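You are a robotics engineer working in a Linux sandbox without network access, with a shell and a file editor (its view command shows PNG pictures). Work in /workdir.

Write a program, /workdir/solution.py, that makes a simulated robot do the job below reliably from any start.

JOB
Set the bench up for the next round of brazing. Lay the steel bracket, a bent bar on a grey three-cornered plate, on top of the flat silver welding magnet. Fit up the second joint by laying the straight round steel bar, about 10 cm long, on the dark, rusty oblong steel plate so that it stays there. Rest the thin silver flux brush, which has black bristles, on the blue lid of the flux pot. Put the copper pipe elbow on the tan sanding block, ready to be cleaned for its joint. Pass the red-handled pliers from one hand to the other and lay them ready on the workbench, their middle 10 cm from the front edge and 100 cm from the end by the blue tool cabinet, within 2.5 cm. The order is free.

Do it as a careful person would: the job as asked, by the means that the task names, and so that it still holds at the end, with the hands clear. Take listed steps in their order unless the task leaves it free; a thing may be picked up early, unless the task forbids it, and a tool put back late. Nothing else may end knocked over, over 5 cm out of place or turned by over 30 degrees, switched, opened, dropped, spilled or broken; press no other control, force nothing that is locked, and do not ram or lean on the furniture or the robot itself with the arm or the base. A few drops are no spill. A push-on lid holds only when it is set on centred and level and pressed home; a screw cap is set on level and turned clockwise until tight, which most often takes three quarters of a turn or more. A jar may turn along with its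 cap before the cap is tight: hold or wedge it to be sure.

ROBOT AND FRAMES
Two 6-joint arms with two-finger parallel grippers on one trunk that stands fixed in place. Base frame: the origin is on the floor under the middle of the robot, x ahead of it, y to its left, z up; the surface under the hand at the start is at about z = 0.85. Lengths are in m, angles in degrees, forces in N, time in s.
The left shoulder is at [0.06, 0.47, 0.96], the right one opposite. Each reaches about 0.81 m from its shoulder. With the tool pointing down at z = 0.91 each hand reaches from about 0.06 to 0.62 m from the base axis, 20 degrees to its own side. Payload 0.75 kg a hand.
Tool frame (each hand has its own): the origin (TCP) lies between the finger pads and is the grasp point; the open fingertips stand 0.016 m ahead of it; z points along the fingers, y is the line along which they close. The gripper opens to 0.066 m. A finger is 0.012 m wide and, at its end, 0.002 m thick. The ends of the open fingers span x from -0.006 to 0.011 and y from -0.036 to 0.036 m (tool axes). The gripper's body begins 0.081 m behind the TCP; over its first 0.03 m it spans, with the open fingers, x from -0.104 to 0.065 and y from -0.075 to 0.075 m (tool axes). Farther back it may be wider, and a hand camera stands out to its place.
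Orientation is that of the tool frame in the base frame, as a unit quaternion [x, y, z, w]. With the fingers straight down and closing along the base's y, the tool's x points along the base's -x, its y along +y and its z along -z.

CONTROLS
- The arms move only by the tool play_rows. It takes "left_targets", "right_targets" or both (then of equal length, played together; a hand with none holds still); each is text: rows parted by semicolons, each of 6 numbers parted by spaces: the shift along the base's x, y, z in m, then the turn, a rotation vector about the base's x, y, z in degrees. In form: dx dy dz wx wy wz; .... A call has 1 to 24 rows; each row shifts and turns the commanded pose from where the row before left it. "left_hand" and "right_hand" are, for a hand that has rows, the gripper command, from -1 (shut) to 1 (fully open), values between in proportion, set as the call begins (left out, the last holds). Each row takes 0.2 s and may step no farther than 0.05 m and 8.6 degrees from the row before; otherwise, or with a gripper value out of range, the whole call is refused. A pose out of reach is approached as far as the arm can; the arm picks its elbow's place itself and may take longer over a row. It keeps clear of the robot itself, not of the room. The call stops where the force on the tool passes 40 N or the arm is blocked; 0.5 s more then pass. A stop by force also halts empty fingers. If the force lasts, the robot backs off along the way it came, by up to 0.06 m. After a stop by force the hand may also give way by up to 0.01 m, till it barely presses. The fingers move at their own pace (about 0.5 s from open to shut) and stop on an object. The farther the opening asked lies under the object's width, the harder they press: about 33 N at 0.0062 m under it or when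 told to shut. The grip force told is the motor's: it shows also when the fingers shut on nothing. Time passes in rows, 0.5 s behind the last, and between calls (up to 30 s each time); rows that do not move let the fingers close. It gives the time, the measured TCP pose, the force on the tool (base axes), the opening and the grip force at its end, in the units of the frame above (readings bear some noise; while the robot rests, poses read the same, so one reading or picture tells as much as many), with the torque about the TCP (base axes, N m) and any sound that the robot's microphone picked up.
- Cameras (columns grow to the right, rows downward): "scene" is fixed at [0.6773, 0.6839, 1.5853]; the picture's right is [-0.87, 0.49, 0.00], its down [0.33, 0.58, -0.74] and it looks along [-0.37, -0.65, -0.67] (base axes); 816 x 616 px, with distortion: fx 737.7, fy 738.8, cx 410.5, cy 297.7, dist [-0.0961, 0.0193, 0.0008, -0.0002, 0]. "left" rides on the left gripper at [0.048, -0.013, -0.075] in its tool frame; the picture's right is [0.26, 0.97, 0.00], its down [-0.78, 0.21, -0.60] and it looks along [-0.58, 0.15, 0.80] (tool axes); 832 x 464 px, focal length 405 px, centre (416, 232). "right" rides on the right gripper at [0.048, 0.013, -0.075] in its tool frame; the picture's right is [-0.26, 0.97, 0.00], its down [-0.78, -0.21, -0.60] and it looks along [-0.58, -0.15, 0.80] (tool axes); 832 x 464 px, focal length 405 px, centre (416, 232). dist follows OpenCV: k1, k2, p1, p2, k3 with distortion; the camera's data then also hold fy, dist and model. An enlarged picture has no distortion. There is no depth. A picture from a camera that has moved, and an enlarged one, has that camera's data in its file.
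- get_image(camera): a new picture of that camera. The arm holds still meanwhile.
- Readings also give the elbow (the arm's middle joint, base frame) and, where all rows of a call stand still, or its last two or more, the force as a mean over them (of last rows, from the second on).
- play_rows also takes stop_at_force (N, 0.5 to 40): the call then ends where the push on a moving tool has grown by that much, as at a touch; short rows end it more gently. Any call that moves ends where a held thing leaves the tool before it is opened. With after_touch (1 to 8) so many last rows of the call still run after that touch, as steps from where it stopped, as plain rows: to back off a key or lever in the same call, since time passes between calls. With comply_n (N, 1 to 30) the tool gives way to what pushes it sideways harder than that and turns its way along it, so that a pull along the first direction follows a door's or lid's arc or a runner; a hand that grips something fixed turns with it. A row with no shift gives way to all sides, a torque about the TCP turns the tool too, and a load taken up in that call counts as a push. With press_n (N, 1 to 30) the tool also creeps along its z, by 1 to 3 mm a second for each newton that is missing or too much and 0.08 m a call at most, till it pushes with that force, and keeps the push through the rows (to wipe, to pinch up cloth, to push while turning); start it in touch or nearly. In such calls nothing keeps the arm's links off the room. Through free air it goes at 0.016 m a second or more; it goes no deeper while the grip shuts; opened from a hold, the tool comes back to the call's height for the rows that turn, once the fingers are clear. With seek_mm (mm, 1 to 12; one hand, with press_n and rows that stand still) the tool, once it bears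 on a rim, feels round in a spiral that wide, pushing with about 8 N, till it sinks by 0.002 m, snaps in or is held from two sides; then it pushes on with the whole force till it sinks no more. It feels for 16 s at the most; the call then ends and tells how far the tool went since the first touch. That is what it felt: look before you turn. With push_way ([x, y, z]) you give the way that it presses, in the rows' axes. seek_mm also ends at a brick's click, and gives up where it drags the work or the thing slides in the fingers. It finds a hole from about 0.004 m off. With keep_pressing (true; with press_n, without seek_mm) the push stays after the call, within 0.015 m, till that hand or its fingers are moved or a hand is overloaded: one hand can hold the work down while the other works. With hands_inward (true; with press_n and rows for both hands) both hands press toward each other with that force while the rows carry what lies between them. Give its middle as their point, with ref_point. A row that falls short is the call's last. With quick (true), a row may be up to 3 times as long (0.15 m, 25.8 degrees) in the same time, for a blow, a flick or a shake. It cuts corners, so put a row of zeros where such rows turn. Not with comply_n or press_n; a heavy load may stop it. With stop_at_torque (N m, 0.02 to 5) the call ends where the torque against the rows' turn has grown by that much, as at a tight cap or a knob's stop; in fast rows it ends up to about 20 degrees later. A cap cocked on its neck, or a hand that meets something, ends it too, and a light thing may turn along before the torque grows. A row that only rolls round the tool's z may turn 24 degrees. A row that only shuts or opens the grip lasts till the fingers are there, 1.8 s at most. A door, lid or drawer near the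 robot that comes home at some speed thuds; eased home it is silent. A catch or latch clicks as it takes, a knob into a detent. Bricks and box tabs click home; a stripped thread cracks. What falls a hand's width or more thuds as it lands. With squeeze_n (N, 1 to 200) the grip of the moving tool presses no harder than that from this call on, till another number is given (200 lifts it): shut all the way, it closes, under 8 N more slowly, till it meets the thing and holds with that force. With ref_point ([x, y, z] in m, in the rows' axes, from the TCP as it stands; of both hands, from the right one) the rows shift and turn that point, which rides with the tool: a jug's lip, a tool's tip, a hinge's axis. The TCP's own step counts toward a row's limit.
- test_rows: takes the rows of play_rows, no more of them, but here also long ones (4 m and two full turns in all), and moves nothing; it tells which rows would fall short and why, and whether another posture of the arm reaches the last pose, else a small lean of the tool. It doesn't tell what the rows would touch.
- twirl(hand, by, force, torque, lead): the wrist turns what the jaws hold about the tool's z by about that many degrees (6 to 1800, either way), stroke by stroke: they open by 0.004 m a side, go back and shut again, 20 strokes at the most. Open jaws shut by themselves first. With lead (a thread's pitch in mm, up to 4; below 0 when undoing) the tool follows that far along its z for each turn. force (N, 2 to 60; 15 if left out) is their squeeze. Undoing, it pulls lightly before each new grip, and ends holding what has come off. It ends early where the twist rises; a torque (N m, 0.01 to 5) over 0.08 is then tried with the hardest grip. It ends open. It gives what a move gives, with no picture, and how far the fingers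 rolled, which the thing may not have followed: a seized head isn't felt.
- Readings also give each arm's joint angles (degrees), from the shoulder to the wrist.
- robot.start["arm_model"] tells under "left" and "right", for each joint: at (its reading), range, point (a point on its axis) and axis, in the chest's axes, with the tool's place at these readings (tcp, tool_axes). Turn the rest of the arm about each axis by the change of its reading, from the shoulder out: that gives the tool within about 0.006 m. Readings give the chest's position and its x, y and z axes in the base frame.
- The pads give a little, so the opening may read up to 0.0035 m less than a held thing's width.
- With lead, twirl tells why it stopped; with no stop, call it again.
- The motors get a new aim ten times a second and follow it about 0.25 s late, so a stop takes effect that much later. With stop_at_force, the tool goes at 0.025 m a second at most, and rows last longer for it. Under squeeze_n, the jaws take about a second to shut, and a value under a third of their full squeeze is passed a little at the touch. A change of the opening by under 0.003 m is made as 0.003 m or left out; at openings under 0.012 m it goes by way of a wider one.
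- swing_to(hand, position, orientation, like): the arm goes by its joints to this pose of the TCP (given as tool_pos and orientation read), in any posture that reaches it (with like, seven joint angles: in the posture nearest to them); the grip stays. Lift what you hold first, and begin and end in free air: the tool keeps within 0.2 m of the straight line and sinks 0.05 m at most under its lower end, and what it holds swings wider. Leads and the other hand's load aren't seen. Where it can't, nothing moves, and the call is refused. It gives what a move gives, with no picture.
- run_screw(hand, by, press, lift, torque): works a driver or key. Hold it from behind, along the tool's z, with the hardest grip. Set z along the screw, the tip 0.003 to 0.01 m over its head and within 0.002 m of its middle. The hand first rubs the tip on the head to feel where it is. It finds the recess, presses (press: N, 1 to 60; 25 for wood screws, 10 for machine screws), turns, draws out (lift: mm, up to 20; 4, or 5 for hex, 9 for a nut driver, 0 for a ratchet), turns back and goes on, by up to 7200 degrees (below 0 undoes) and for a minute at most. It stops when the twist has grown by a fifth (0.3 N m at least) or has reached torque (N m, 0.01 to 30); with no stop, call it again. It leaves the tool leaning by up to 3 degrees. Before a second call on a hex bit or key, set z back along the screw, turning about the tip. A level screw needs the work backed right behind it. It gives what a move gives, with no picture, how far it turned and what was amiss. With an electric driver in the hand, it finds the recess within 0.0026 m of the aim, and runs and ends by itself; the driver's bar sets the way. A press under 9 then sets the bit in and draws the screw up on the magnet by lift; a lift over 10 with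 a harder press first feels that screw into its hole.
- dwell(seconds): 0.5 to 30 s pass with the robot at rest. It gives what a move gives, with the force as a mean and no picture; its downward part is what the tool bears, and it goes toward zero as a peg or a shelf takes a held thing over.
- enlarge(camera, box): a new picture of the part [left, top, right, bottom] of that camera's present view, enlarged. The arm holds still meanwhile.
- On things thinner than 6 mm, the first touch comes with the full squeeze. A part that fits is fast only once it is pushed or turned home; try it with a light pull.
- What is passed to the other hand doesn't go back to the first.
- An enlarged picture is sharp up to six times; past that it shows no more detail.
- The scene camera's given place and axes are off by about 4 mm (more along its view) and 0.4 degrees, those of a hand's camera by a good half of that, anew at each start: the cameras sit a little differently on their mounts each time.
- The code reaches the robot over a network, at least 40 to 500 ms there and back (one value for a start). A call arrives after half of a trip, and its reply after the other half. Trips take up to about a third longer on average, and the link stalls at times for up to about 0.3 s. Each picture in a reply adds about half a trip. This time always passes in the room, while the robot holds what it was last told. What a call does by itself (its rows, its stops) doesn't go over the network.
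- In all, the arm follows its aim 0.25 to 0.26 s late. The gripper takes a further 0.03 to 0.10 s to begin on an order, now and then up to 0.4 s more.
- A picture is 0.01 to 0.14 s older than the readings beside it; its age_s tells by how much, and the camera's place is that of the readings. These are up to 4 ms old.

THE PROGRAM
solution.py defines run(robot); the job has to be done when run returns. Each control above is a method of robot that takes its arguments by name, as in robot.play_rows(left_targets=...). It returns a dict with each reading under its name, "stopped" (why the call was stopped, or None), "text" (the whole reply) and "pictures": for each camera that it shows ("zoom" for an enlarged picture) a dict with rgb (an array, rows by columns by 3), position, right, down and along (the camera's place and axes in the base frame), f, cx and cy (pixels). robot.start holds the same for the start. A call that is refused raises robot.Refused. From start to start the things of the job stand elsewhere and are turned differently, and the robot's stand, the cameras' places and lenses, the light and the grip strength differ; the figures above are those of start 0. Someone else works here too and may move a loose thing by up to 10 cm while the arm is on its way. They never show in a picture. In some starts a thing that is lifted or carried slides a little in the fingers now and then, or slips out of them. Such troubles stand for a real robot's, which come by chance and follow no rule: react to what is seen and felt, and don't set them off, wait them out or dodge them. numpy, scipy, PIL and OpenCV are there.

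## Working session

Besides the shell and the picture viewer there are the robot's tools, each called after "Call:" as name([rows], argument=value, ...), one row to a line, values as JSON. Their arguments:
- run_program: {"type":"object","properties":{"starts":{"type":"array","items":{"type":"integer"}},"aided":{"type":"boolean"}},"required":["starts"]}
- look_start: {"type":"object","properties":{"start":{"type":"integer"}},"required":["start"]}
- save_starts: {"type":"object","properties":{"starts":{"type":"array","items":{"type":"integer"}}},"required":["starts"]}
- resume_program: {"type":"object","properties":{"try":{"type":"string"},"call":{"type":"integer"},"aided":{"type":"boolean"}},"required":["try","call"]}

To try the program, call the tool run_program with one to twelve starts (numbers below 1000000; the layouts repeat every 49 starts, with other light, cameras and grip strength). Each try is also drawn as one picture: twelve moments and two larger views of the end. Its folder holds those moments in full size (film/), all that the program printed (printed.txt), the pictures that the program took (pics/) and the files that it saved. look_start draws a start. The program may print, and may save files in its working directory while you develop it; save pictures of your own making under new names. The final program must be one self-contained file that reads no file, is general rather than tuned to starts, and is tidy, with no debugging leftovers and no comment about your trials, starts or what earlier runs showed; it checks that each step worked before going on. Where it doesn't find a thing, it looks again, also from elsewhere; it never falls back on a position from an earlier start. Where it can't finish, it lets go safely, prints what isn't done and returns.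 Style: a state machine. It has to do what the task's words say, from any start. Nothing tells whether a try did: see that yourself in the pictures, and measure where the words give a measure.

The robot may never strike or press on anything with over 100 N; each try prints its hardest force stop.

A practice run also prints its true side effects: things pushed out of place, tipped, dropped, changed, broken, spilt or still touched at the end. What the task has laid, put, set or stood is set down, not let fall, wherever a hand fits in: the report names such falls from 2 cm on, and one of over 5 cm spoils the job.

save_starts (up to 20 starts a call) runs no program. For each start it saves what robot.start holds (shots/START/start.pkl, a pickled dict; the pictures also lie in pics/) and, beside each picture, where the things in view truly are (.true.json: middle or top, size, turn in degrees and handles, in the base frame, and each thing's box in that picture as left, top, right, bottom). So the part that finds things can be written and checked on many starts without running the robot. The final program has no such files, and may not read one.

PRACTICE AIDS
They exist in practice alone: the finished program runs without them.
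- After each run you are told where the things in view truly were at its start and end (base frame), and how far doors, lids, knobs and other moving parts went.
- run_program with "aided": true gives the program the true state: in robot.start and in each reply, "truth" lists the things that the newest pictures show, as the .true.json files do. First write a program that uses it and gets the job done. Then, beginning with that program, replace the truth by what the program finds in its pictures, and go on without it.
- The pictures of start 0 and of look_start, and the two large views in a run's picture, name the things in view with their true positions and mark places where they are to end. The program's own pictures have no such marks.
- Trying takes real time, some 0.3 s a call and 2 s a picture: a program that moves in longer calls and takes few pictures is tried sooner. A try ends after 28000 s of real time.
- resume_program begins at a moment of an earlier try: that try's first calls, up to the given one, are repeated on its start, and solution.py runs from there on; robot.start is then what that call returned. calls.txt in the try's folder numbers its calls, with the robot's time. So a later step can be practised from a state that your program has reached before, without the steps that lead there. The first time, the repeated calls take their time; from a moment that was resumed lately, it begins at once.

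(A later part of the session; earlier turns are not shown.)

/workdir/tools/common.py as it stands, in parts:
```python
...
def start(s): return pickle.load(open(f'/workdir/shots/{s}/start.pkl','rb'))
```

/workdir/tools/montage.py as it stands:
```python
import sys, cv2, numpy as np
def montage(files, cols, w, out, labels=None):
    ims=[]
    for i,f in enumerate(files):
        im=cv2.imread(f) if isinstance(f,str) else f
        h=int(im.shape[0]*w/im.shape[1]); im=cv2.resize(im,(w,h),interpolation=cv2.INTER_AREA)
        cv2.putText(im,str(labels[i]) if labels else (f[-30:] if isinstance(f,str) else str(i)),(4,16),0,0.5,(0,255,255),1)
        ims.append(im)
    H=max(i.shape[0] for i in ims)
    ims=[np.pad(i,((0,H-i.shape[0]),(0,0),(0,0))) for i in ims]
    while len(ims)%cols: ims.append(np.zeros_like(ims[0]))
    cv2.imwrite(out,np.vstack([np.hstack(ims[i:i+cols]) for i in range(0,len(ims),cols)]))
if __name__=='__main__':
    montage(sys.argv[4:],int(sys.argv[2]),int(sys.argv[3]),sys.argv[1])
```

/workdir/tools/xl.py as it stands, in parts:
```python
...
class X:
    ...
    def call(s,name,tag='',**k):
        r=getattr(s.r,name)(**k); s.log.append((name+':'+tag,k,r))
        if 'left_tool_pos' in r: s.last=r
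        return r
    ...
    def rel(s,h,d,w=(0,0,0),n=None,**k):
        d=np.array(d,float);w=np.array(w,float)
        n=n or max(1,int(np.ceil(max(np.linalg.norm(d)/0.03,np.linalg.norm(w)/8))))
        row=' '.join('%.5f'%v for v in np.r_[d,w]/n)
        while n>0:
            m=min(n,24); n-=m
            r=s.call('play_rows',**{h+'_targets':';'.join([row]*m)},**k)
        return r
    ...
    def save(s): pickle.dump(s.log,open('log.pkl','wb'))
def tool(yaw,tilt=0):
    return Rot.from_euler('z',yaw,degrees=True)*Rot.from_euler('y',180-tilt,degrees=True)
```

```bash
cd /workdir; cat > tools/v0.py <<'E'
import numpy as np, cv2, pickle
from scipy.spatial.transform import Rotation as Rot
Z=0.85
class Cam:
    def __init__(s,p):
        s.rgb=p['rgb']; s.c=np.array(p['position'],float)
        s.R=Rot.from_matrix(np.array([p['right'],p['down'],p['along']]).T).as_matrix()
        s.f=p['f']; s.fy=p.get('fy',p['f']); s.cx=p['cx']; s.cy=p['cy']; s.dist=p.get('dist')
    def proj(s,P):
        q=(np.asarray(P)-s.c)@s.R; z=np.maximum(q[...,2],1e-4); x=q[...,0]/z; y=q[...,1]/z
        if s.dist is not None:
            k1,k2,p1,p2,k3=s.dist; r2=np.minimum(x*x+y*y,2); k=1+r2*(k1+r2*(k2+r2*k3))
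            x,y=x*k+2*p1*x*y+p2*(r2+2*x*x),y*k+p1*(r2+2*y*y)+2*p2*x*y
        return np.stack([s.f*x+s.cx,s.fy*y+s.cy],-1)
def grid(x0,x1,y0,y1,res,z=Z):
    xs=np.arange(x0,x1,res); ys=np.arange(y0,y1,res)
    X,Y=np.meshgrid(xs,ys,indexing='ij'); return np.stack([X,Y,np.full_like(X,z)],-1)
def ortho(cam,G,img=None):
    uv=cam.proj(G).astype(np.float32)-0.5; img=cam.rgb if img is None else img
    h,w=img.shape[:2]
    ok=(uv[...,0]>=0)&(uv[...,0]<=w-1)&(uv[...,1]>=0)&(uv[...,1]<=h-1)
    return cv2.remap(img,uv[...,0],uv[...,1],cv2.INTER_LINEAR,borderMode=cv2.BORDER_REPLICATE),ok
def mosaic(cams,G):
    out=np.zeros(G.shape,np.uint8); val=np.zeros(G.shape[:2],bool)
    for c in cams:
        o,ok=ortho(c,G); out[ok]=o[ok]; val|=ok
    return out,val
def load(run): return pickle.load(open(f'/workdir/runs/{run}/log.pkl','rb'))
E
cd tools; python3 - <<'E'
from v0 import *
ims=[]
for run in ['006_start0','006_start1','006_start6','006_start16']:
    L=load(run); tiles=[Cam(r['pictures']['zoom']) for n,k,r in L if n=='enlarge:tile']
    print([(t.f,t.cx,t.cy) for t in tiles][:5], [t.rgb.reshape(-1,3).mean(0).round() for t in tiles][:2])
    G=grid(0.15,0.85,-0.6,0.6,0.001); m,v=mosaic(tiles,G); ims.append(m[::-1,::-1,::-1])
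im=np.vstack([np.hstack(ims[:2]),np.hstack(ims[2:])]); cv2.imwrite('../view/a.png',cv2.resize(im,None,fx=0.8,fy=0.8,interpolation=cv2.INTER_AREA))
E
```

```text
[(2065.5, 1204.5, 872.5), (2143.4, 415.2, 881.2), (2066.4, -374.6, 872.6), (2114.7, 1214.3, 277.6), (2194.4, 415.4, 276.7)] [array([134., 107.,  97.]), array([98., 82., 78.])]
[(1719.2, 1196.6, 867.0), (1807.7, 415.2, 878.9), (1719.8, -367.1, 867.1), (1770.1, 1207.7, 277.8), (1865.5, 415.5, 276.7)] [array([124.,  97.,  87.]), array([111.,  88.,  79.])]
[(2180.8, 1207.0, 874.1), (2255.2, 415.3, 882.0), (2179.9, -376.6, 873.8), (2227.3, 1215.6, 277.4), (2303.0, 415.3, 276.8)] [array([138., 110., 102.]), array([125., 101.,  93.])]
[(1652.5, 1194.8, 865.8), (1742.1, 415.2, 878.1), (1652.5, -365.0, 865.5), (1704.0, 1206.4, 277.9), (1801.5, 415.4, 276.7)] [array([110.,  89.,  83.]), array([117.,  96.,  89.])]
```

View /workdir/view/a.png

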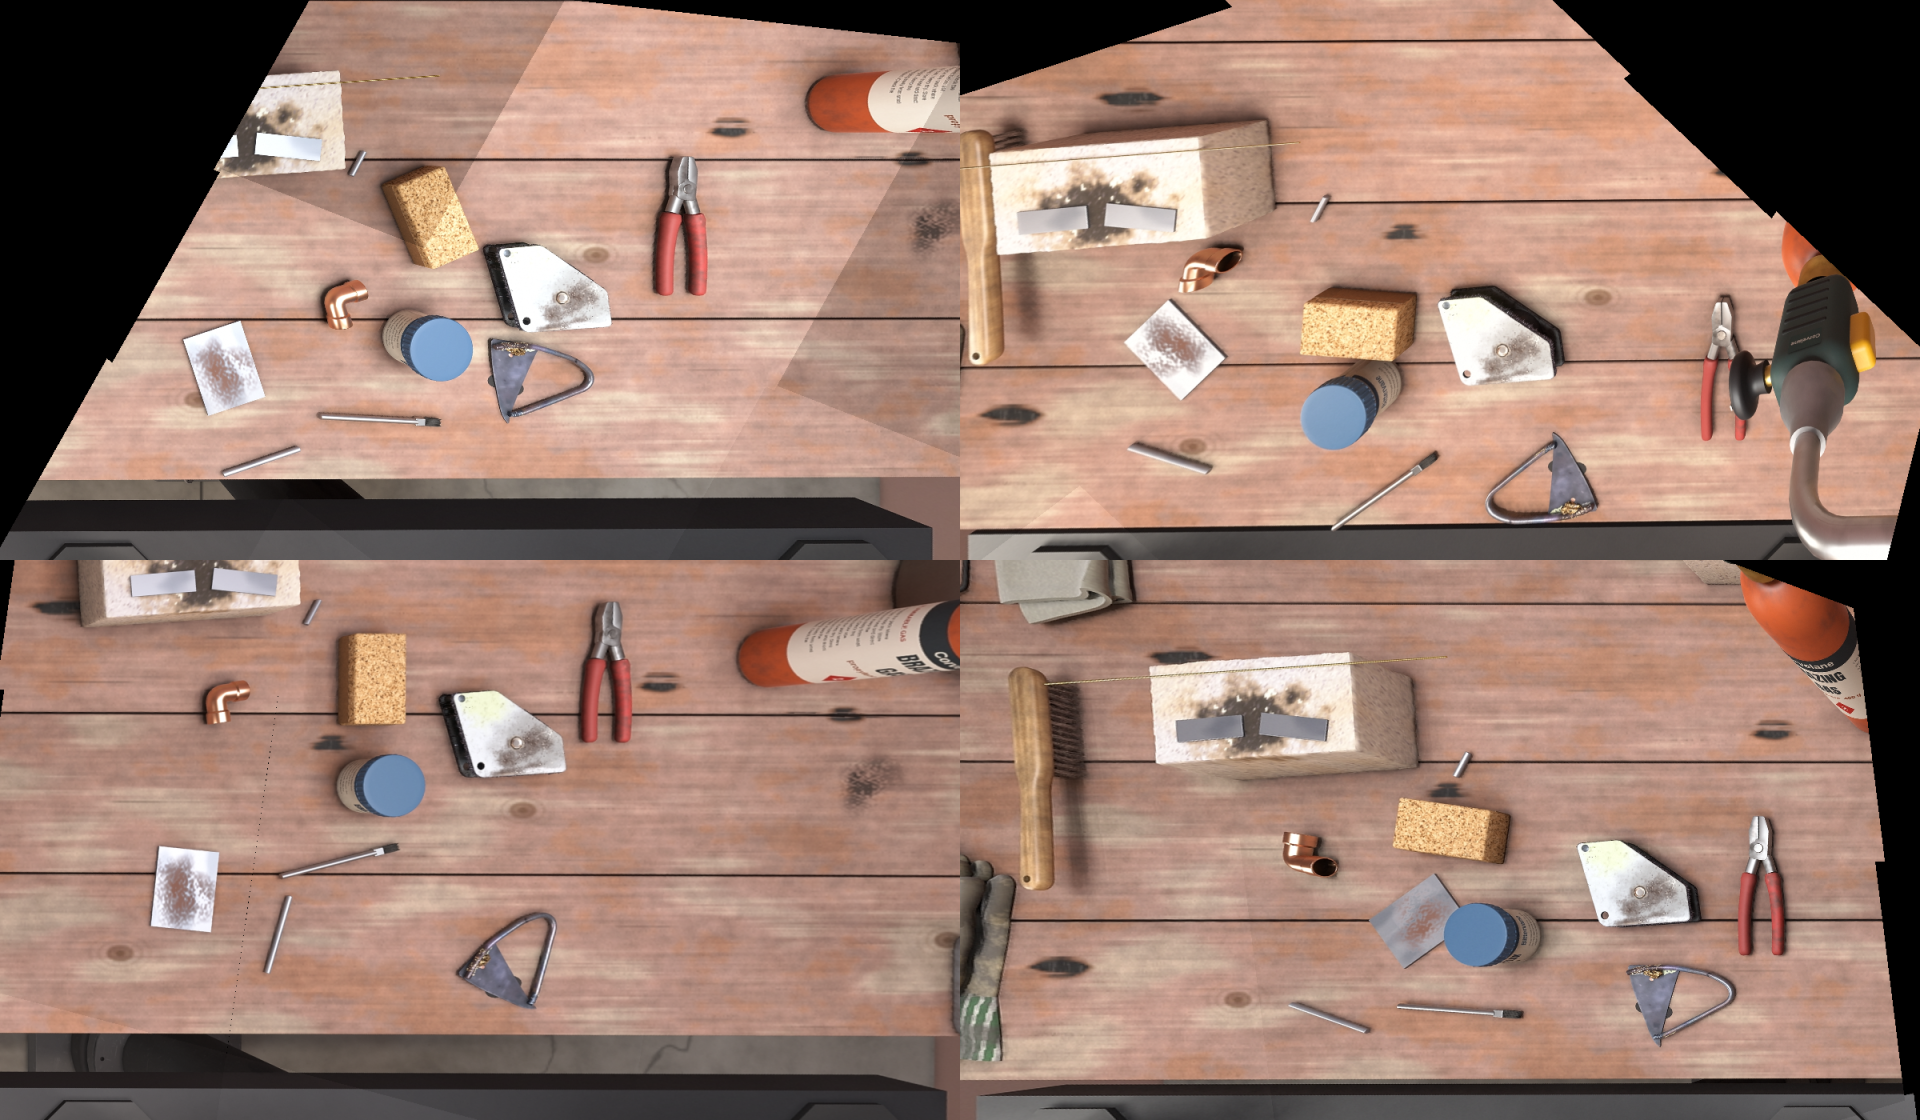

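```bash
cd /workdir; cat > tools/v1.py <<'E'
from v0 import *
import copy,time
def logc(rgb):
    a=np.log(rgb.astype(np.float32)+4)
    return np.dstack([a[...,1],a[...,0]-a[...,1],a[...,1]-a[...,2]])
def woodmask(rgb):
    q=logc(cv2.GaussianBlur(rgb,(0,0),1.2))
    seed=(q[...,1]>0.08)&(q[...,1]<0.36)&(q[...,2]>0.03)&(q[...,2]<0.25)&(q[...,0]>4.1)
    if seed.mean()<0.01: return np.zeros(seed.shape,bool),np.array([4.9,.2,.1])
    m=np.median(q[seed],0); d=q-m
    return (np.abs(d[...,0]+0.05)<0.55)&(d[...,1]>-0.16)&(d[...,1]<0.22)&(d[...,2]>-0.09)&(d[...,2]<0.17),m
def band(q,mask,s1,s2):
    m=mask.astype(np.float32)[...,None]
    def nb(a,s): return cv2.GaussianBlur(a*m,(0,0),s)/(cv2.GaussianBlur(m,(0,0),s)[...,None]+1e-3)
    f=nb(q,s1)-nb(q,s2)
    sd=np.sqrt(nb(f*f,s2*2)); 
    f=f/(sd+0.5*np.sqrt((f*f)[mask].mean(0) if mask.any() else 1)+1e-6)
    return np.clip(f,-2,2)*m
SC=((0.002,1.0,6.0),(0.001,1.0,5.0))
class Map:
    def __init__(s,cams,box=(0.15,0.95,-0.7,0.7)):
        s.box=box; s.F=[];s.M=[]
        pre=[(c,logc(cv2.GaussianBlur(c.rgb,(0,0),0.7))[...,:2],woodmask(c.rgb)[0]) for c in cams]
        for res,s1,s2 in SC:
            G=grid(*box,res); F=np.zeros(G.shape[:2]+(2,),np.float32); W=np.zeros(G.shape[:2],np.float32)
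            for c,q,wm in pre:
                o,ok=ortho(c,G,q); w,_=ortho(c,G,cv2.erode(wm.astype(np.uint8),np.ones((5,5),np.uint8))); ok&=w>0
                if ok.sum()<100: continue
                F+=band(o,ok,s1,s2); W+=ok
            s.F.append(F/np.maximum(W,1)[...,None]); s.M.append(W>0)
def moved(cam,piv,x):
    c=copy.copy(cam); R=Rot.from_rotvec(x[3:]).as_matrix(); c.R=R@cam.R; c.c=piv+R@(cam.c-piv)+x[:3]; return c
def hit(cam,uv,z=Z):
    d=np.stack([(uv[...,0]-cam.cx)/cam.f,(uv[...,1]-cam.cy)/cam.f,np.ones(uv.shape[:-1])],-1)@cam.R.T
    return cam.c+d*((z-cam.c[2])/np.minimum(d[...,2],-1e-3))[...,None]
def view(mp,cam,q,wm,lv,half):
    res,s1,s2=SC[lv]
    ctr=hit(cam,np.array([cam.cx,cam.cy*0.6]))
    i0=int((ctr[0]-half-mp.box[0])/res); j0=int((ctr[1]-half-mp.box[2])/res); n=int(2*half/res)
    G=grid(0,n-0.5,0,n-0.5,1.0); G[...,0]=(G[...,0]+i0)*res+mp.box[0]; G[...,1]=(G[...,1]+j0)*res+mp.box[2]
    o,ok=ortho(cam,G,q); w,_=ortho(cam,G,wm); ok&=(w>0)
    ok&=(cam.c[2]-Z)/np.linalg.norm(G-cam.c,axis=-1)>0.4
    return band(o,ok,s1,s2),ok,G,i0,j0
def crop(A,i0,j0,n):
    out=np.zeros((n,n)+A.shape[2:],A.dtype); a,b=max(i0,0),max(j0,0); e,f=min(i0+n,A.shape[0]),min(j0+n,A.shape[1])
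    if e>a and f>b: out[a-i0:e-i0,b-j0:f-j0]=A[a:e,b:f]
    return out
def refine(mp,cam,piv,q,wm,lv,half,its=8):
    res=SC[lv][0]
    F,ok,G,_,_=view(mp,cam,q,wm,lv,half); P=G[ok]; f=F[ok]
    if len(P)>20000: k=np.random.default_rng(0).choice(len(P),20000,replace=False); P=P[k]; f=f[k]
    D=(P-cam.c)@cam.R
    Fm=mp.F[lv]; gx=cv2.Sobel(Fm,-1,0,1,scale=1/8/res); gy=cv2.Sobel(Fm,-1,1,0,scale=1/8/res); Mm=mp.M[lv].astype(np.float32)
    for it in range(its):
        d=D@cam.R.T; P=cam.c+d*((Z-cam.c[2])/d[:,2])[:,None]
        u=((P[:,1]-mp.box[2])/res).astype(np.float32)[None]; v=((P[:,0]-mp.box[0])/res).astype(np.float32)[None]
        S=lambda A: cv2.remap(A,u,v,cv2.INTER_LINEAR)[0]
        m=S(Mm)>0.99; g=S(Fm)[m]; a=S(gx)[m]; b=S(gy)[m]; dd=d[m]; r=P[m]-piv
        gr=np.stack([a,b,-(a*dd[:,0:1]+b*dd[:,1:2])/dd[:,2:3]],-1)
        J=np.concatenate([gr,np.cross(r[:,None,:],gr)],-1).reshape(-1,6)
        ncc=(g*f[m]).sum()/np.sqrt((g*g).sum()*(f[m]**2).sum())
        e=(f[m]-max(ncc,0.3)*g*np.sqrt((f[m]**2).sum()/(g*g).sum())).ravel()
        H=J.T@J; x=np.linalg.solve(H,J.T@e)/max(ncc,0.5)
        cam=moved(cam,piv,x); piv=piv+x[:3]
    return cam,piv,ncc,m.sum(),H
def locate(mp,cam,piv,span=1):
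    q=logc(cv2.GaussianBlur(cam.rgb,(0,0),1.5))[...,:2]; wm=cv2.erode(woodmask(cam.rgb)[0].astype(np.uint8),np.ones((9,9),np.uint8))
    half=np.clip(1.1*(cam.c[2]-Z),0.1,0.2); out=[]; R=15
    for a in np.radians(np.arange(-2,3)*3.):
      for b in np.radians(np.arange(-2,3)*3.):
        for c in np.radians([-3,0,3]):
            x=np.array([0,0,0,a,b,c]); F,ok,G,i0,j0=view(mp,moved(cam,piv,x),q,wm,0,half)
            big=crop(mp.F[0],i0-R,j0-R,F.shape[0]+2*R)
            sc=cv2.matchTemplate(big,F,cv2.TM_CCORR)/(F*F).sum(); i,j=np.unravel_index(sc.argmax(),sc.shape)
            x[:2]=(i-R)*0.002,(j-R)*0.002; out.append((sc.max(),x))
    out.sort(key=lambda t:-t[0]); x=out[0][1]
    c=moved(cam,piv,x); p=piv+x[:3]
    for lv in (0,0,1,1): c,p,ncc,n,H=refine(mp,c,p,q,wm,lv,half)
    return c,p,ncc,n,out[0][0],H
if __name__=='__main__':
  import sys
  for run in sys.argv[1:]:
    L=load(run); mp=Map([Cam(r['pictures']['zoom']) for n,k,r in L if n=='enlarge:tile']); print(run)
    for n,k,r in L:
        if 'left_tool_pos' in r: last=r
        if n.startswith('get_image') and k['camera']!='scene':
            h=k['camera']; cam=Cam(r['pictures'][h]); piv=np.array(last[h+'_tool_pos']); t=time.time()
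            c,p,ncc,cnt,sc,H=locate(mp,cam,piv); Rt=Rot.from_quat(last[h+'_orientation'])
            w=Rot.from_matrix(c.R@cam.R.T).as_rotvec()
            print(h[0],n[10:18].ljust(8),'z%.3f'%piv[2],'dp',((p-piv)*1000).round(1),'w',np.degrees(w).round(1),'wt',np.degrees(Rt.inv().apply(w)).round(1),'ncc %.2f n %d sc %.2f'%(ncc,cnt,sc),'q',np.round(last[h+'_joint angles']).astype(int).tolist(),'%.1fs'%(time.time()-t))
E
cd tools; python3 v1.py 006_start0 006_start1
```

```text
006_start0
l round st z0.987 dp [0.4 4.9 1.5] w [ 0.4  2.  -1.2] wt [-1.6  1.2  1.2] ncc 0.90 n 15908 sc 0.65 q [43, -11, 0, 116, 0, 75, 86] 2.2s
l round st z0.903 dp [0.6 5.4 1.7] w [ 0.4  2.  -0.9] wt [-1.6  1.2  0.9] ncc 0.90 n 19241 sc 0.80 q [43, -4, 0, 126, 0, 58, 87] 1.5s
l flux bru z0.981 dp [1.5 6.7 1.9] w [ 0.7  1.9 -1.4] wt [-1.3  1.6  1.4] ncc 0.87 n 18687 sc 0.65 q [52, 16, 0, 84, 0, 81, 72] 2.3s
l flux bru z0.903 dp [2.1 7.  1.9] w [ 0.7  1.9 -1.2] wt [-1.3  1.5  1.2] ncc 0.85 n 18974 sc 0.64 q [52, 21, 0, 92, 0, 67, 72] 1.4s
l copper e z0.998 dp [2.1 5.2 2.1] w [ 0.1  2.1 -1.6] wt [-1.7  1.3  1.7] ncc 0.86 n 15420 sc 0.56 q [36, 32, 0, 56, -1, 93, 87] 2.2s
l copper e z0.919 dp [2.3 5.5 1.8] w [ 0.1  2.3 -1.3] wt [-1.9  1.4  1.3] ncc 0.89 n 19280 sc 0.72 q [36, 33, 0, 68, -1, 79, 88] 1.6s
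l sanding  z0.999 dp [ 2.9  6.3 -2.3] w [ 1.2  1.1 -1.3] wt [0.1 1.5 1.4] ncc 0.87 n 15573 sc 0.50 q [39, 47, 0, 34, -7, 70, 14] 2.1s
l sanding  z0.902 dp [ 2.9  7.3 -2.5] w [ 0.9  0.8 -1.1] wt [0.1 1.1 1.2] ncc 0.77 n 8095 sc 0.55 q [39, 47, 0, 51, -9, 53, 17] 0.9s
l rusty st z0.970 dp [-0.6  3.4  1.1] w [-0.3  1.5 -1.2] wt [0.7 1.3 1.3] ncc 0.91 n 15768 sc 0.58 q [25, 5, 0, 101, 0, 76, 8] 1.9s
l rusty st z0.899 dp [-0.4  4.   1.7] w [-0.2  1.5 -1. ] wt [0.6 1.4 1. ] ncc 0.89 n 19013 sc 0.65 q [25, 9, 0, 111, 0, 60, 8] 0.9s
l flux pot z1.022 dp [2.4 6.4 1.6] w [ 0.7  2.2 -1.7] wt [-1.7  1.3  2. ] ncc 0.83 n 17519 sc 0.60 q [48, 42, 0, 34, -7, 105, 86] 1.5s
l flux pot z0.919 dp [2.2 6.7 1.6] w [ 0.6  2.2 -1.3] wt [-1.7  1.3  1.6] ncc 0.91 n 19637 sc 0.71 q [48, 41, 0, 55, -7, 87, 88] 1.0s
r brazed s z0.984 dp [ 3.6 13.4 -2.7] w [-2.2 -4.8 -0.4] wt [ 2.2 -4.8  0.5] ncc 0.86 n 17997 sc 0.62 q [52, 30, 0, 61, 0, 90, 52] 1.5s
r brazed s z0.904 dp [ 3.  14.  -1.1] w [-2.  -4.4  0.9] wt [ 1.9 -4.4 -0.9] ncc 0.83 n 13967 sc 0.56 q [52, 33, 0, 72, 0, 75, 52] 1.1s
r pliers   z0.988 dp [ 1.4 13.3 -2.1] w [-3.7 -2.9 -0.6] wt [ 4.5 -1.6 -0.1] ncc 0.90 n 19251 sc 0.78 q [23, 34, 0, 54, -1, 83, 4] 1.5s
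r pliers   z0.910 dp [ 1.  14.8 -1.2] w [-3.6 -2.9  0.6] wt [ 4.2 -1.5 -1.3] ncc 0.88 n 19171 sc 0.76 q [23, 36, 0, 66, -1, 68, 4] 1.0s
r welding  z0.991 dp [-1.8 13.7 -1.5] w [-2.4 -3.6 -0.8] wt [ 4.2 -1.1 -0.4] ncc 0.84 n 18462 sc 0.57 q [42, 37, 0, 49, 0, 78, 0] 1.6s
r welding  z0.913 dp [-2.7 15.6 -1.3] w [-2.5 -3.6  0.4] wt [ 4.  -1.  -1.6] ncc 0.86 n 16159 sc 0.62 q [42, 38, 0, 62, 0, 63, 0] 0.9s
006_start1
l round st z0.987 dp [-7.1  9.3  7.9] w [ 2.4 -1.5 -3.9] wt [-2.5 -1.4  3.9] ncc 0.88 n 18315 sc 0.67 q [33, -14, 0, 120, 0, 75, 30] 1.4s
l round st z0.903 dp [-8.   7.8  6.5] w [ 1.9 -1.2 -4.8] wt [-2.  -1.1  4.8] ncc 0.85 n 18525 sc 0.67 q [33, -7, 0, 130, 0, 57, 30] 0.9s
l flux bru z0.981 dp [-6.1  1.4  7.7] w [ 0.8 -2.2 -3.4] wt [-2.3 -0.6  3.3] ncc 0.88 n 15548 sc 0.59 q [65, 19, 0, 80, 0, 82, 11] 1.4s
l flux bru z0.902 dp [-7.3  0.9  6.3] w [ 0.4 -2.1 -4.4] wt [-2.  -0.9  4.4] ncc 0.86 n 15896 sc 0.57 q [66, 23, 0, 89, 0, 69, 11] 0.9s
l copper e z0.998 dp [-8.2  9.   4.6] w [ 2.8 -1.4 -2.9] wt [-2.4  1.9  3. ] ncc 0.69 n 17705 sc 0.52 q [24, 32, 0, 56, 2, 92, -40] 1.4s
l copper e z0.919 dp [-6.4 10.7  0.3] w [ 0.6 -0.3 -3.7] wt [-0.4  0.4  3.8] ncc 0.56 n 16029 sc 0.39 q [23, 33, 0, 68, 2, 77, -41] 1.0s
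l sanding  z1.002 dp [-7.1  3.7  5.9] w [ 2.4 -2.4 -2.7] wt [-2.8  0.2  3.3] ncc 0.81 n 18496 sc 0.62 q [44, 35, 0, 49, 1, 85, -5] 1.4s
l sanding  z0.924 dp [-8.2  2.9  4.8] w [ 2.3 -2.6 -3.5] wt [-2.7  0.   4.1] ncc 0.82 n 18501 sc 0.56 q [44, 36, 0, 64, 1, 69, -5] 1.0s
l rusty st z0.969 dp [-7.9 11.2  5.2] w [ 2.6 -1.1 -3.9] wt [-1.7  2.4  3.8] ncc 0.83 n 15662 sc 0.48 q [23, 10, 0, 94, 0, 77, -55] 1.4s
l rusty st z0.898 dp [-8.8 10.4  5.3] w [ 2.6 -1.1 -4.6] wt [-1.6  2.3  4.6] ncc 0.90 n 19406 sc 0.57 q [23, 14, 0, 104, 0, 62, -55] 0.9s
l flux pot z1.022 dp [-6.3  2.1  8. ] w [ 1.5 -2.2 -2.6] wt [-2.  -1.8  2.7] ncc 0.83 n 17847 sc 0.55 q [51, 31, 0, 52, -1, 96, 37] 1.4s
l flux pot z0.939 dp [-6.1  1.2  6.8] w [ 1.6 -2.2 -3.5] wt [-2.  -1.8  3.5] ncc 0.85 n 17807 sc 0.58 q [52, 32, 0, 67, -1, 81, 37] 1.1s
r brazed s z0.987 dp [-0.6 -8.5  1. ] w [-2.8  1.2  0.8] wt [-0.8  3.  -0.8] ncc 0.86 n 18551 sc 0.72 q [61, 8, 0, 94, 0, 79, -22] 1.4s
r brazed s z0.907 dp [-0.6 -9.2  0.2] w [-2.8  1.2  1. ] wt [-0.9  2.9 -1. ] ncc 0.88 n 19372 sc 0.74 q [61, 14, 0, 102, 0, 64, -23] 0.9s
r pliers   z0.985 dp [-1.8 -4.2  0.7] w [-1.1  2.5  1. ] wt [ 1.8  2.1 -1. ] ncc 0.84 n 9626 sc 0.32 q [18, 2, 0, 102, 0, 78, 33] 1.3s
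r pliers   z0.914 dp [-1.8 -6.7  6.5] w [-0.7  4.5  1.8] wt [ 1.9  4.1 -1.8] ncc 0.70 n 9395 sc 0.26 q [18, 5, 0, 112, 0, 62, 34] 0.9s
r welding  z0.994 dp [-2.3 -4.9 -0. ] w [-2.5  1.5  0.5] wt [ 2.3  1.6 -0.8] ncc 0.85 n 19298 sc 0.73 q [47, 35, 0, 51, -5, 89, 44] 1.4s
r welding  z0.913 dp [-2.1 -5.3 -0.5] w [-2.5  1.5  0.7] wt [ 2.3  1.6 -1. ] ncc 0.85 n 17985 sc 0.69 q [47, 36, 0, 65, -6, 74, 46] 1.1s
```

```bash
cd /workdir
cat > solution.py <<'E'
import sys; sys.path.insert(0,'/workdir/tools')
from xl import *
from v0 import Cam
def run(robot):
    x=X(robot); T={t['name']:t for t in robot.start['truth']}
    sg={'left':1,'right':-1}
    def park(h): x.call('swing_to',hand=h,position=[0.13,0.22*sg[h],1.05],orientation=tool(-60*sg[h]).as_quat().tolist())
    park('left'); park('right')
    r=x.call('get_image',camera='scene'); sc=Cam(r['pictures']['scene'])
    T.update({t['name']:t for t in r['truth']})
    for j in range(3):
        for i in range(3):
            x.call('enlarge','tile',camera='scene',box=[i*272,int(j*205.3),(i+1)*272,int(j*205.3)+205])
    def zoom(P,tag,w=68):
        u,v=sc.proj(np.array(P)); x.call('enlarge',tag,camera='scene',box=[int(u-w),int(v-w*.75),int(u+w),int(v+w*.75)])
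    for n in ['round steel bar','flux brush','copper elbow','sanding block','rusty steel plate','flux pot lid','brazed steel bracket','pliers','welding magnet']:
        zoom(T[n]['centre'],n)
    P=np.array([0.5,-0.2,1.12]); d=P-sc.c; d/=np.linalg.norm(d)
    z=np.array([1,0.2,0]); z=z-d*(z@d); z/=np.linalg.norm(z)
    for tag,xa in (('front',d),('side',np.cross(d,z))):
        R=Rot.from_matrix(np.c_[xa,np.cross(z,xa),z])
        x.call('swing_to',tag,hand='right',position=P.tolist(),orientation=R.as_quat().tolist())
        zoom(P-0.08*z,tag,130)
        if tag=='front':
            x.rel('right',[0,0,0],right_hand=-0.4); zoom(P-0.08*z,tag,130)
    park('right')
    x.call('swing_to',hand='left',position=[0.3,0.62,1.1],orientation=tool(60,10).as_quat().tolist()); x.call('get_image','end',camera='left')
    x.call('swing_to',hand='left',position=[0.3,0.55,1.15],orientation=tool(70,30).as_quat().tolist()); x.call('get_image','end',camera='left')
    x.call('swing_to',hand='left',position=[0.35,0.6,1.15],orientation=tool(0,0).as_quat().tolist()); x.call('get_image','end',camera='left')
    x.call('swing_to',hand='left',position=[0.3,0.75,1.1],orientation=tool(60,10).as_quat().tolist()); x.call('get_image','end',camera='left')
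    pickle.dump(T,open('T.pkl','wb'))
    x.save()
E
```

```text
(no output)
```

Call:
run_program(starts=[27], aided=true)

```text
start 27: the program ran to its end; ended at 21 s after 36 calls; force stops 0; side effects: none; picture: runs/007_start27/film.png
truly, at the start (base frame, m): brazed steel bracket middle [0.432, -0.133, 0.855], turned 174.0 degrees; welding magnet top top [0.622, -0.06, 0.871], turned -120.0 degrees; round steel bar middle [0.503, 0.187, 0.853], turned 96.0 degrees; rusty steel plate middle [0.549, 0.376, 0.851], turned 112.0 degrees; flux brush middle [0.436, -0.001, 0.854], turned -48.0 degrees; flux pot lid middle [0.562, 0.1, 0.893], turned -90.0 degrees; copper elbow middle [0.603, 0.198, 0.862], turned -84.0 degrees; sanding block middle [0.692, 0.1, 0.865], turned 0.0 degrees; pliers middle [0.674, -0.248, 0.858], turned 0.0 degrees; workbench top top [0.6, 0.0, 0.85], turned -90.0 degrees; flux pot middle [0.562, 0.1, 0.873], turned -90.0 degrees; welding magnet middle [0.626, -0.063, 0.861], turned -90.0 degrees; short bar offcut middle [0.777, 0.165, 0.853], turned -28.0 degrees
truly, at the end (base frame, m): brazed steel bracket middle [0.432, -0.133, 0.855], turned 174.0 degrees; welding magnet top top [0.622, -0.06, 0.871], turned -120.0 degrees; round steel bar middle [0.503, 0.187, 0.853], turned 96.0 degrees; rusty steel plate middle [0.549, 0.376, 0.851], turned 112.0 degrees; flux brush middle [0.436, -0.001, 0.854], turned -48.0 degrees; flux pot lid middle [0.562, 0.1, 0.893], turned -90.0 degrees; copper elbow middle [0.603, 0.198, 0.862], turned -84.0 degrees; sanding block middle [0.692, 0.1, 0.865], turned 0.0 degrees; pliers middle [0.674, -0.248, 0.858], turned 0.0 degrees; workbench top top [0.6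, 0.0, 0.85], turned -90.0 degrees; work gloves middle [0.366, 0.761, 0.863], turned -10.0 degrees; wire brush middle [0.57, 0.6, 0.87], turned 5.0 degrees
truly, parts that move: gas knob turns from 0 (shut) to 180 (open) degrees: 0 at the start, 0 to 0 on the way, 0 at the end; igniter button slides from 0 (shut) to 6 (open) mm: -0 at the start, -0 to -0 on the way, -0 at the end
```

```bash
cd /workdir/tools; python3 - <<'E'
from v0 import *
import glob
run=sorted(glob.glob('../runs/*start27'))[-1].split('/')[-1]
L=load(run); T=pickle.load(open(f'../runs/{run}/T.pkl','rb'))
def gridded(im,res,cx,cy):
    im=im.copy()
    for k in range(-15,16):
        u=int(cx+k*0.01/res); v=int(cy-k*0.01/res)
        ov=im.copy(); cv2.line(ov,(u,0),(u,im.shape[0]),(0,255,0) if k else (0,0,255),1); cv2.line(ov,(0,v),(im.shape[1],v),(0,255,0) if k else (0,0,255),1)
        im=cv2.addWeighted(ov,0.35 if k%5 else 0.7,im,0.65 if k%5 else 0.3,0)
    return im
ims=[]
for n,z in (('brazed steel bracket',0.855),('welding magnet',0.871),('pliers',0.858),('flux brush',0.854),('copper elbow',0.862),('rusty steel plate',0.853)):
    cam=[Cam(r['pictures']['zoom']) for m,k,r in L if m=='enlarge:'+n][0]; t=T[n]; a=np.radians(t['yaw']); res=0.0003
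    U,V=np.meshgrid((np.arange(640)-320)*res,-(np.arange(460)-230)*res)
    G=np.stack([t['centre'][0]+U*np.cos(a)-V*np.sin(a),t['centre'][1]+U*np.sin(a)+V*np.cos(a),U*0+z],-1)
    ims.append(gridded(ortho(cam,G)[0][...,::-1],res,320,230))
    d=cam.c-t['centre']; print(n,t,'view az in obj',np.degrees(np.arctan2(d[1],d[0])-a)%360,'elev',np.degrees(np.arcsin(d[2]/np.linalg.norm(d))))
cv2.imwrite('../view/a.png',np.vstack([np.hstack(ims[:3]),np.hstack(ims[3:])]))
from montage import montage
montage([r['pictures'][list(r['pictures'])[0]]['rgb'][...,::-1].copy() for m,k,r in L if m in('enlarge:front','enlarge:side','get_image:end')],3,600,'../view/b.png')
E
```

```text
brazed steel bracket {'name': 'brazed steel bracket', 'centre': [0.432, -0.133, 0.855], 'size': [0.129, 0.107, 0.012], 'yaw': 174.0, 'tilt': 0, 'foot_top_z': [0.849, 0.861]} view az in obj 174.2095591119619 elev 64.34599092301903
welding magnet {'name': 'welding magnet', 'centre': [0.626, -0.063, 0.861], 'size': [0.138, 0.106, 0.021], 'yaw': -90.0, 'tilt': 0, 'foot_top_z': [0.85, 0.871]} view az in obj 56.95439625990583 elev 72.36545794306586
pliers {'name': 'pliers', 'centre': [0.674, -0.248, 0.858], 'size': [0.173, 0.04, 0.016], 'yaw': 0.0, 'tilt': 1, 'foot_top_z': [0.848, 0.867], 'handles': [[0.634, -0.24, 0.857]]} view az in obj 6.2966255521996946 elev 77.81479781830359
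flux brush {'name': 'flux brush', 'centre': [0.436, -0.001, 0.854], 'size': [0.15, 0.01, 0.007], 'yaw': -48.0, 'tilt': 0, 'foot_top_z': [0.85, 0.857]} view az in obj 20.952698694924226 elev 62.409705067947186
copper elbow {'name': 'copper elbow', 'centre': [0.603, 0.198, 0.862], 'size': [0.048, 0.048, 0.025], 'yaw': -84.0, 'tilt': 0, 'foot_top_z': [0.85, 0.875]} view az in obj 26.804202170354724 elev 61.73587439792807
rusty steel plate {'name': 'rusty steel plate', 'centre': [0.549, 0.376, 0.851], 'size': [0.1, 0.075, 0.003], 'yaw': 112.0, 'tilt': 0, 'foot_top_z': [0.85, 0.853]} view az in obj 186.5296702200019 elev 54.17175674925449
```

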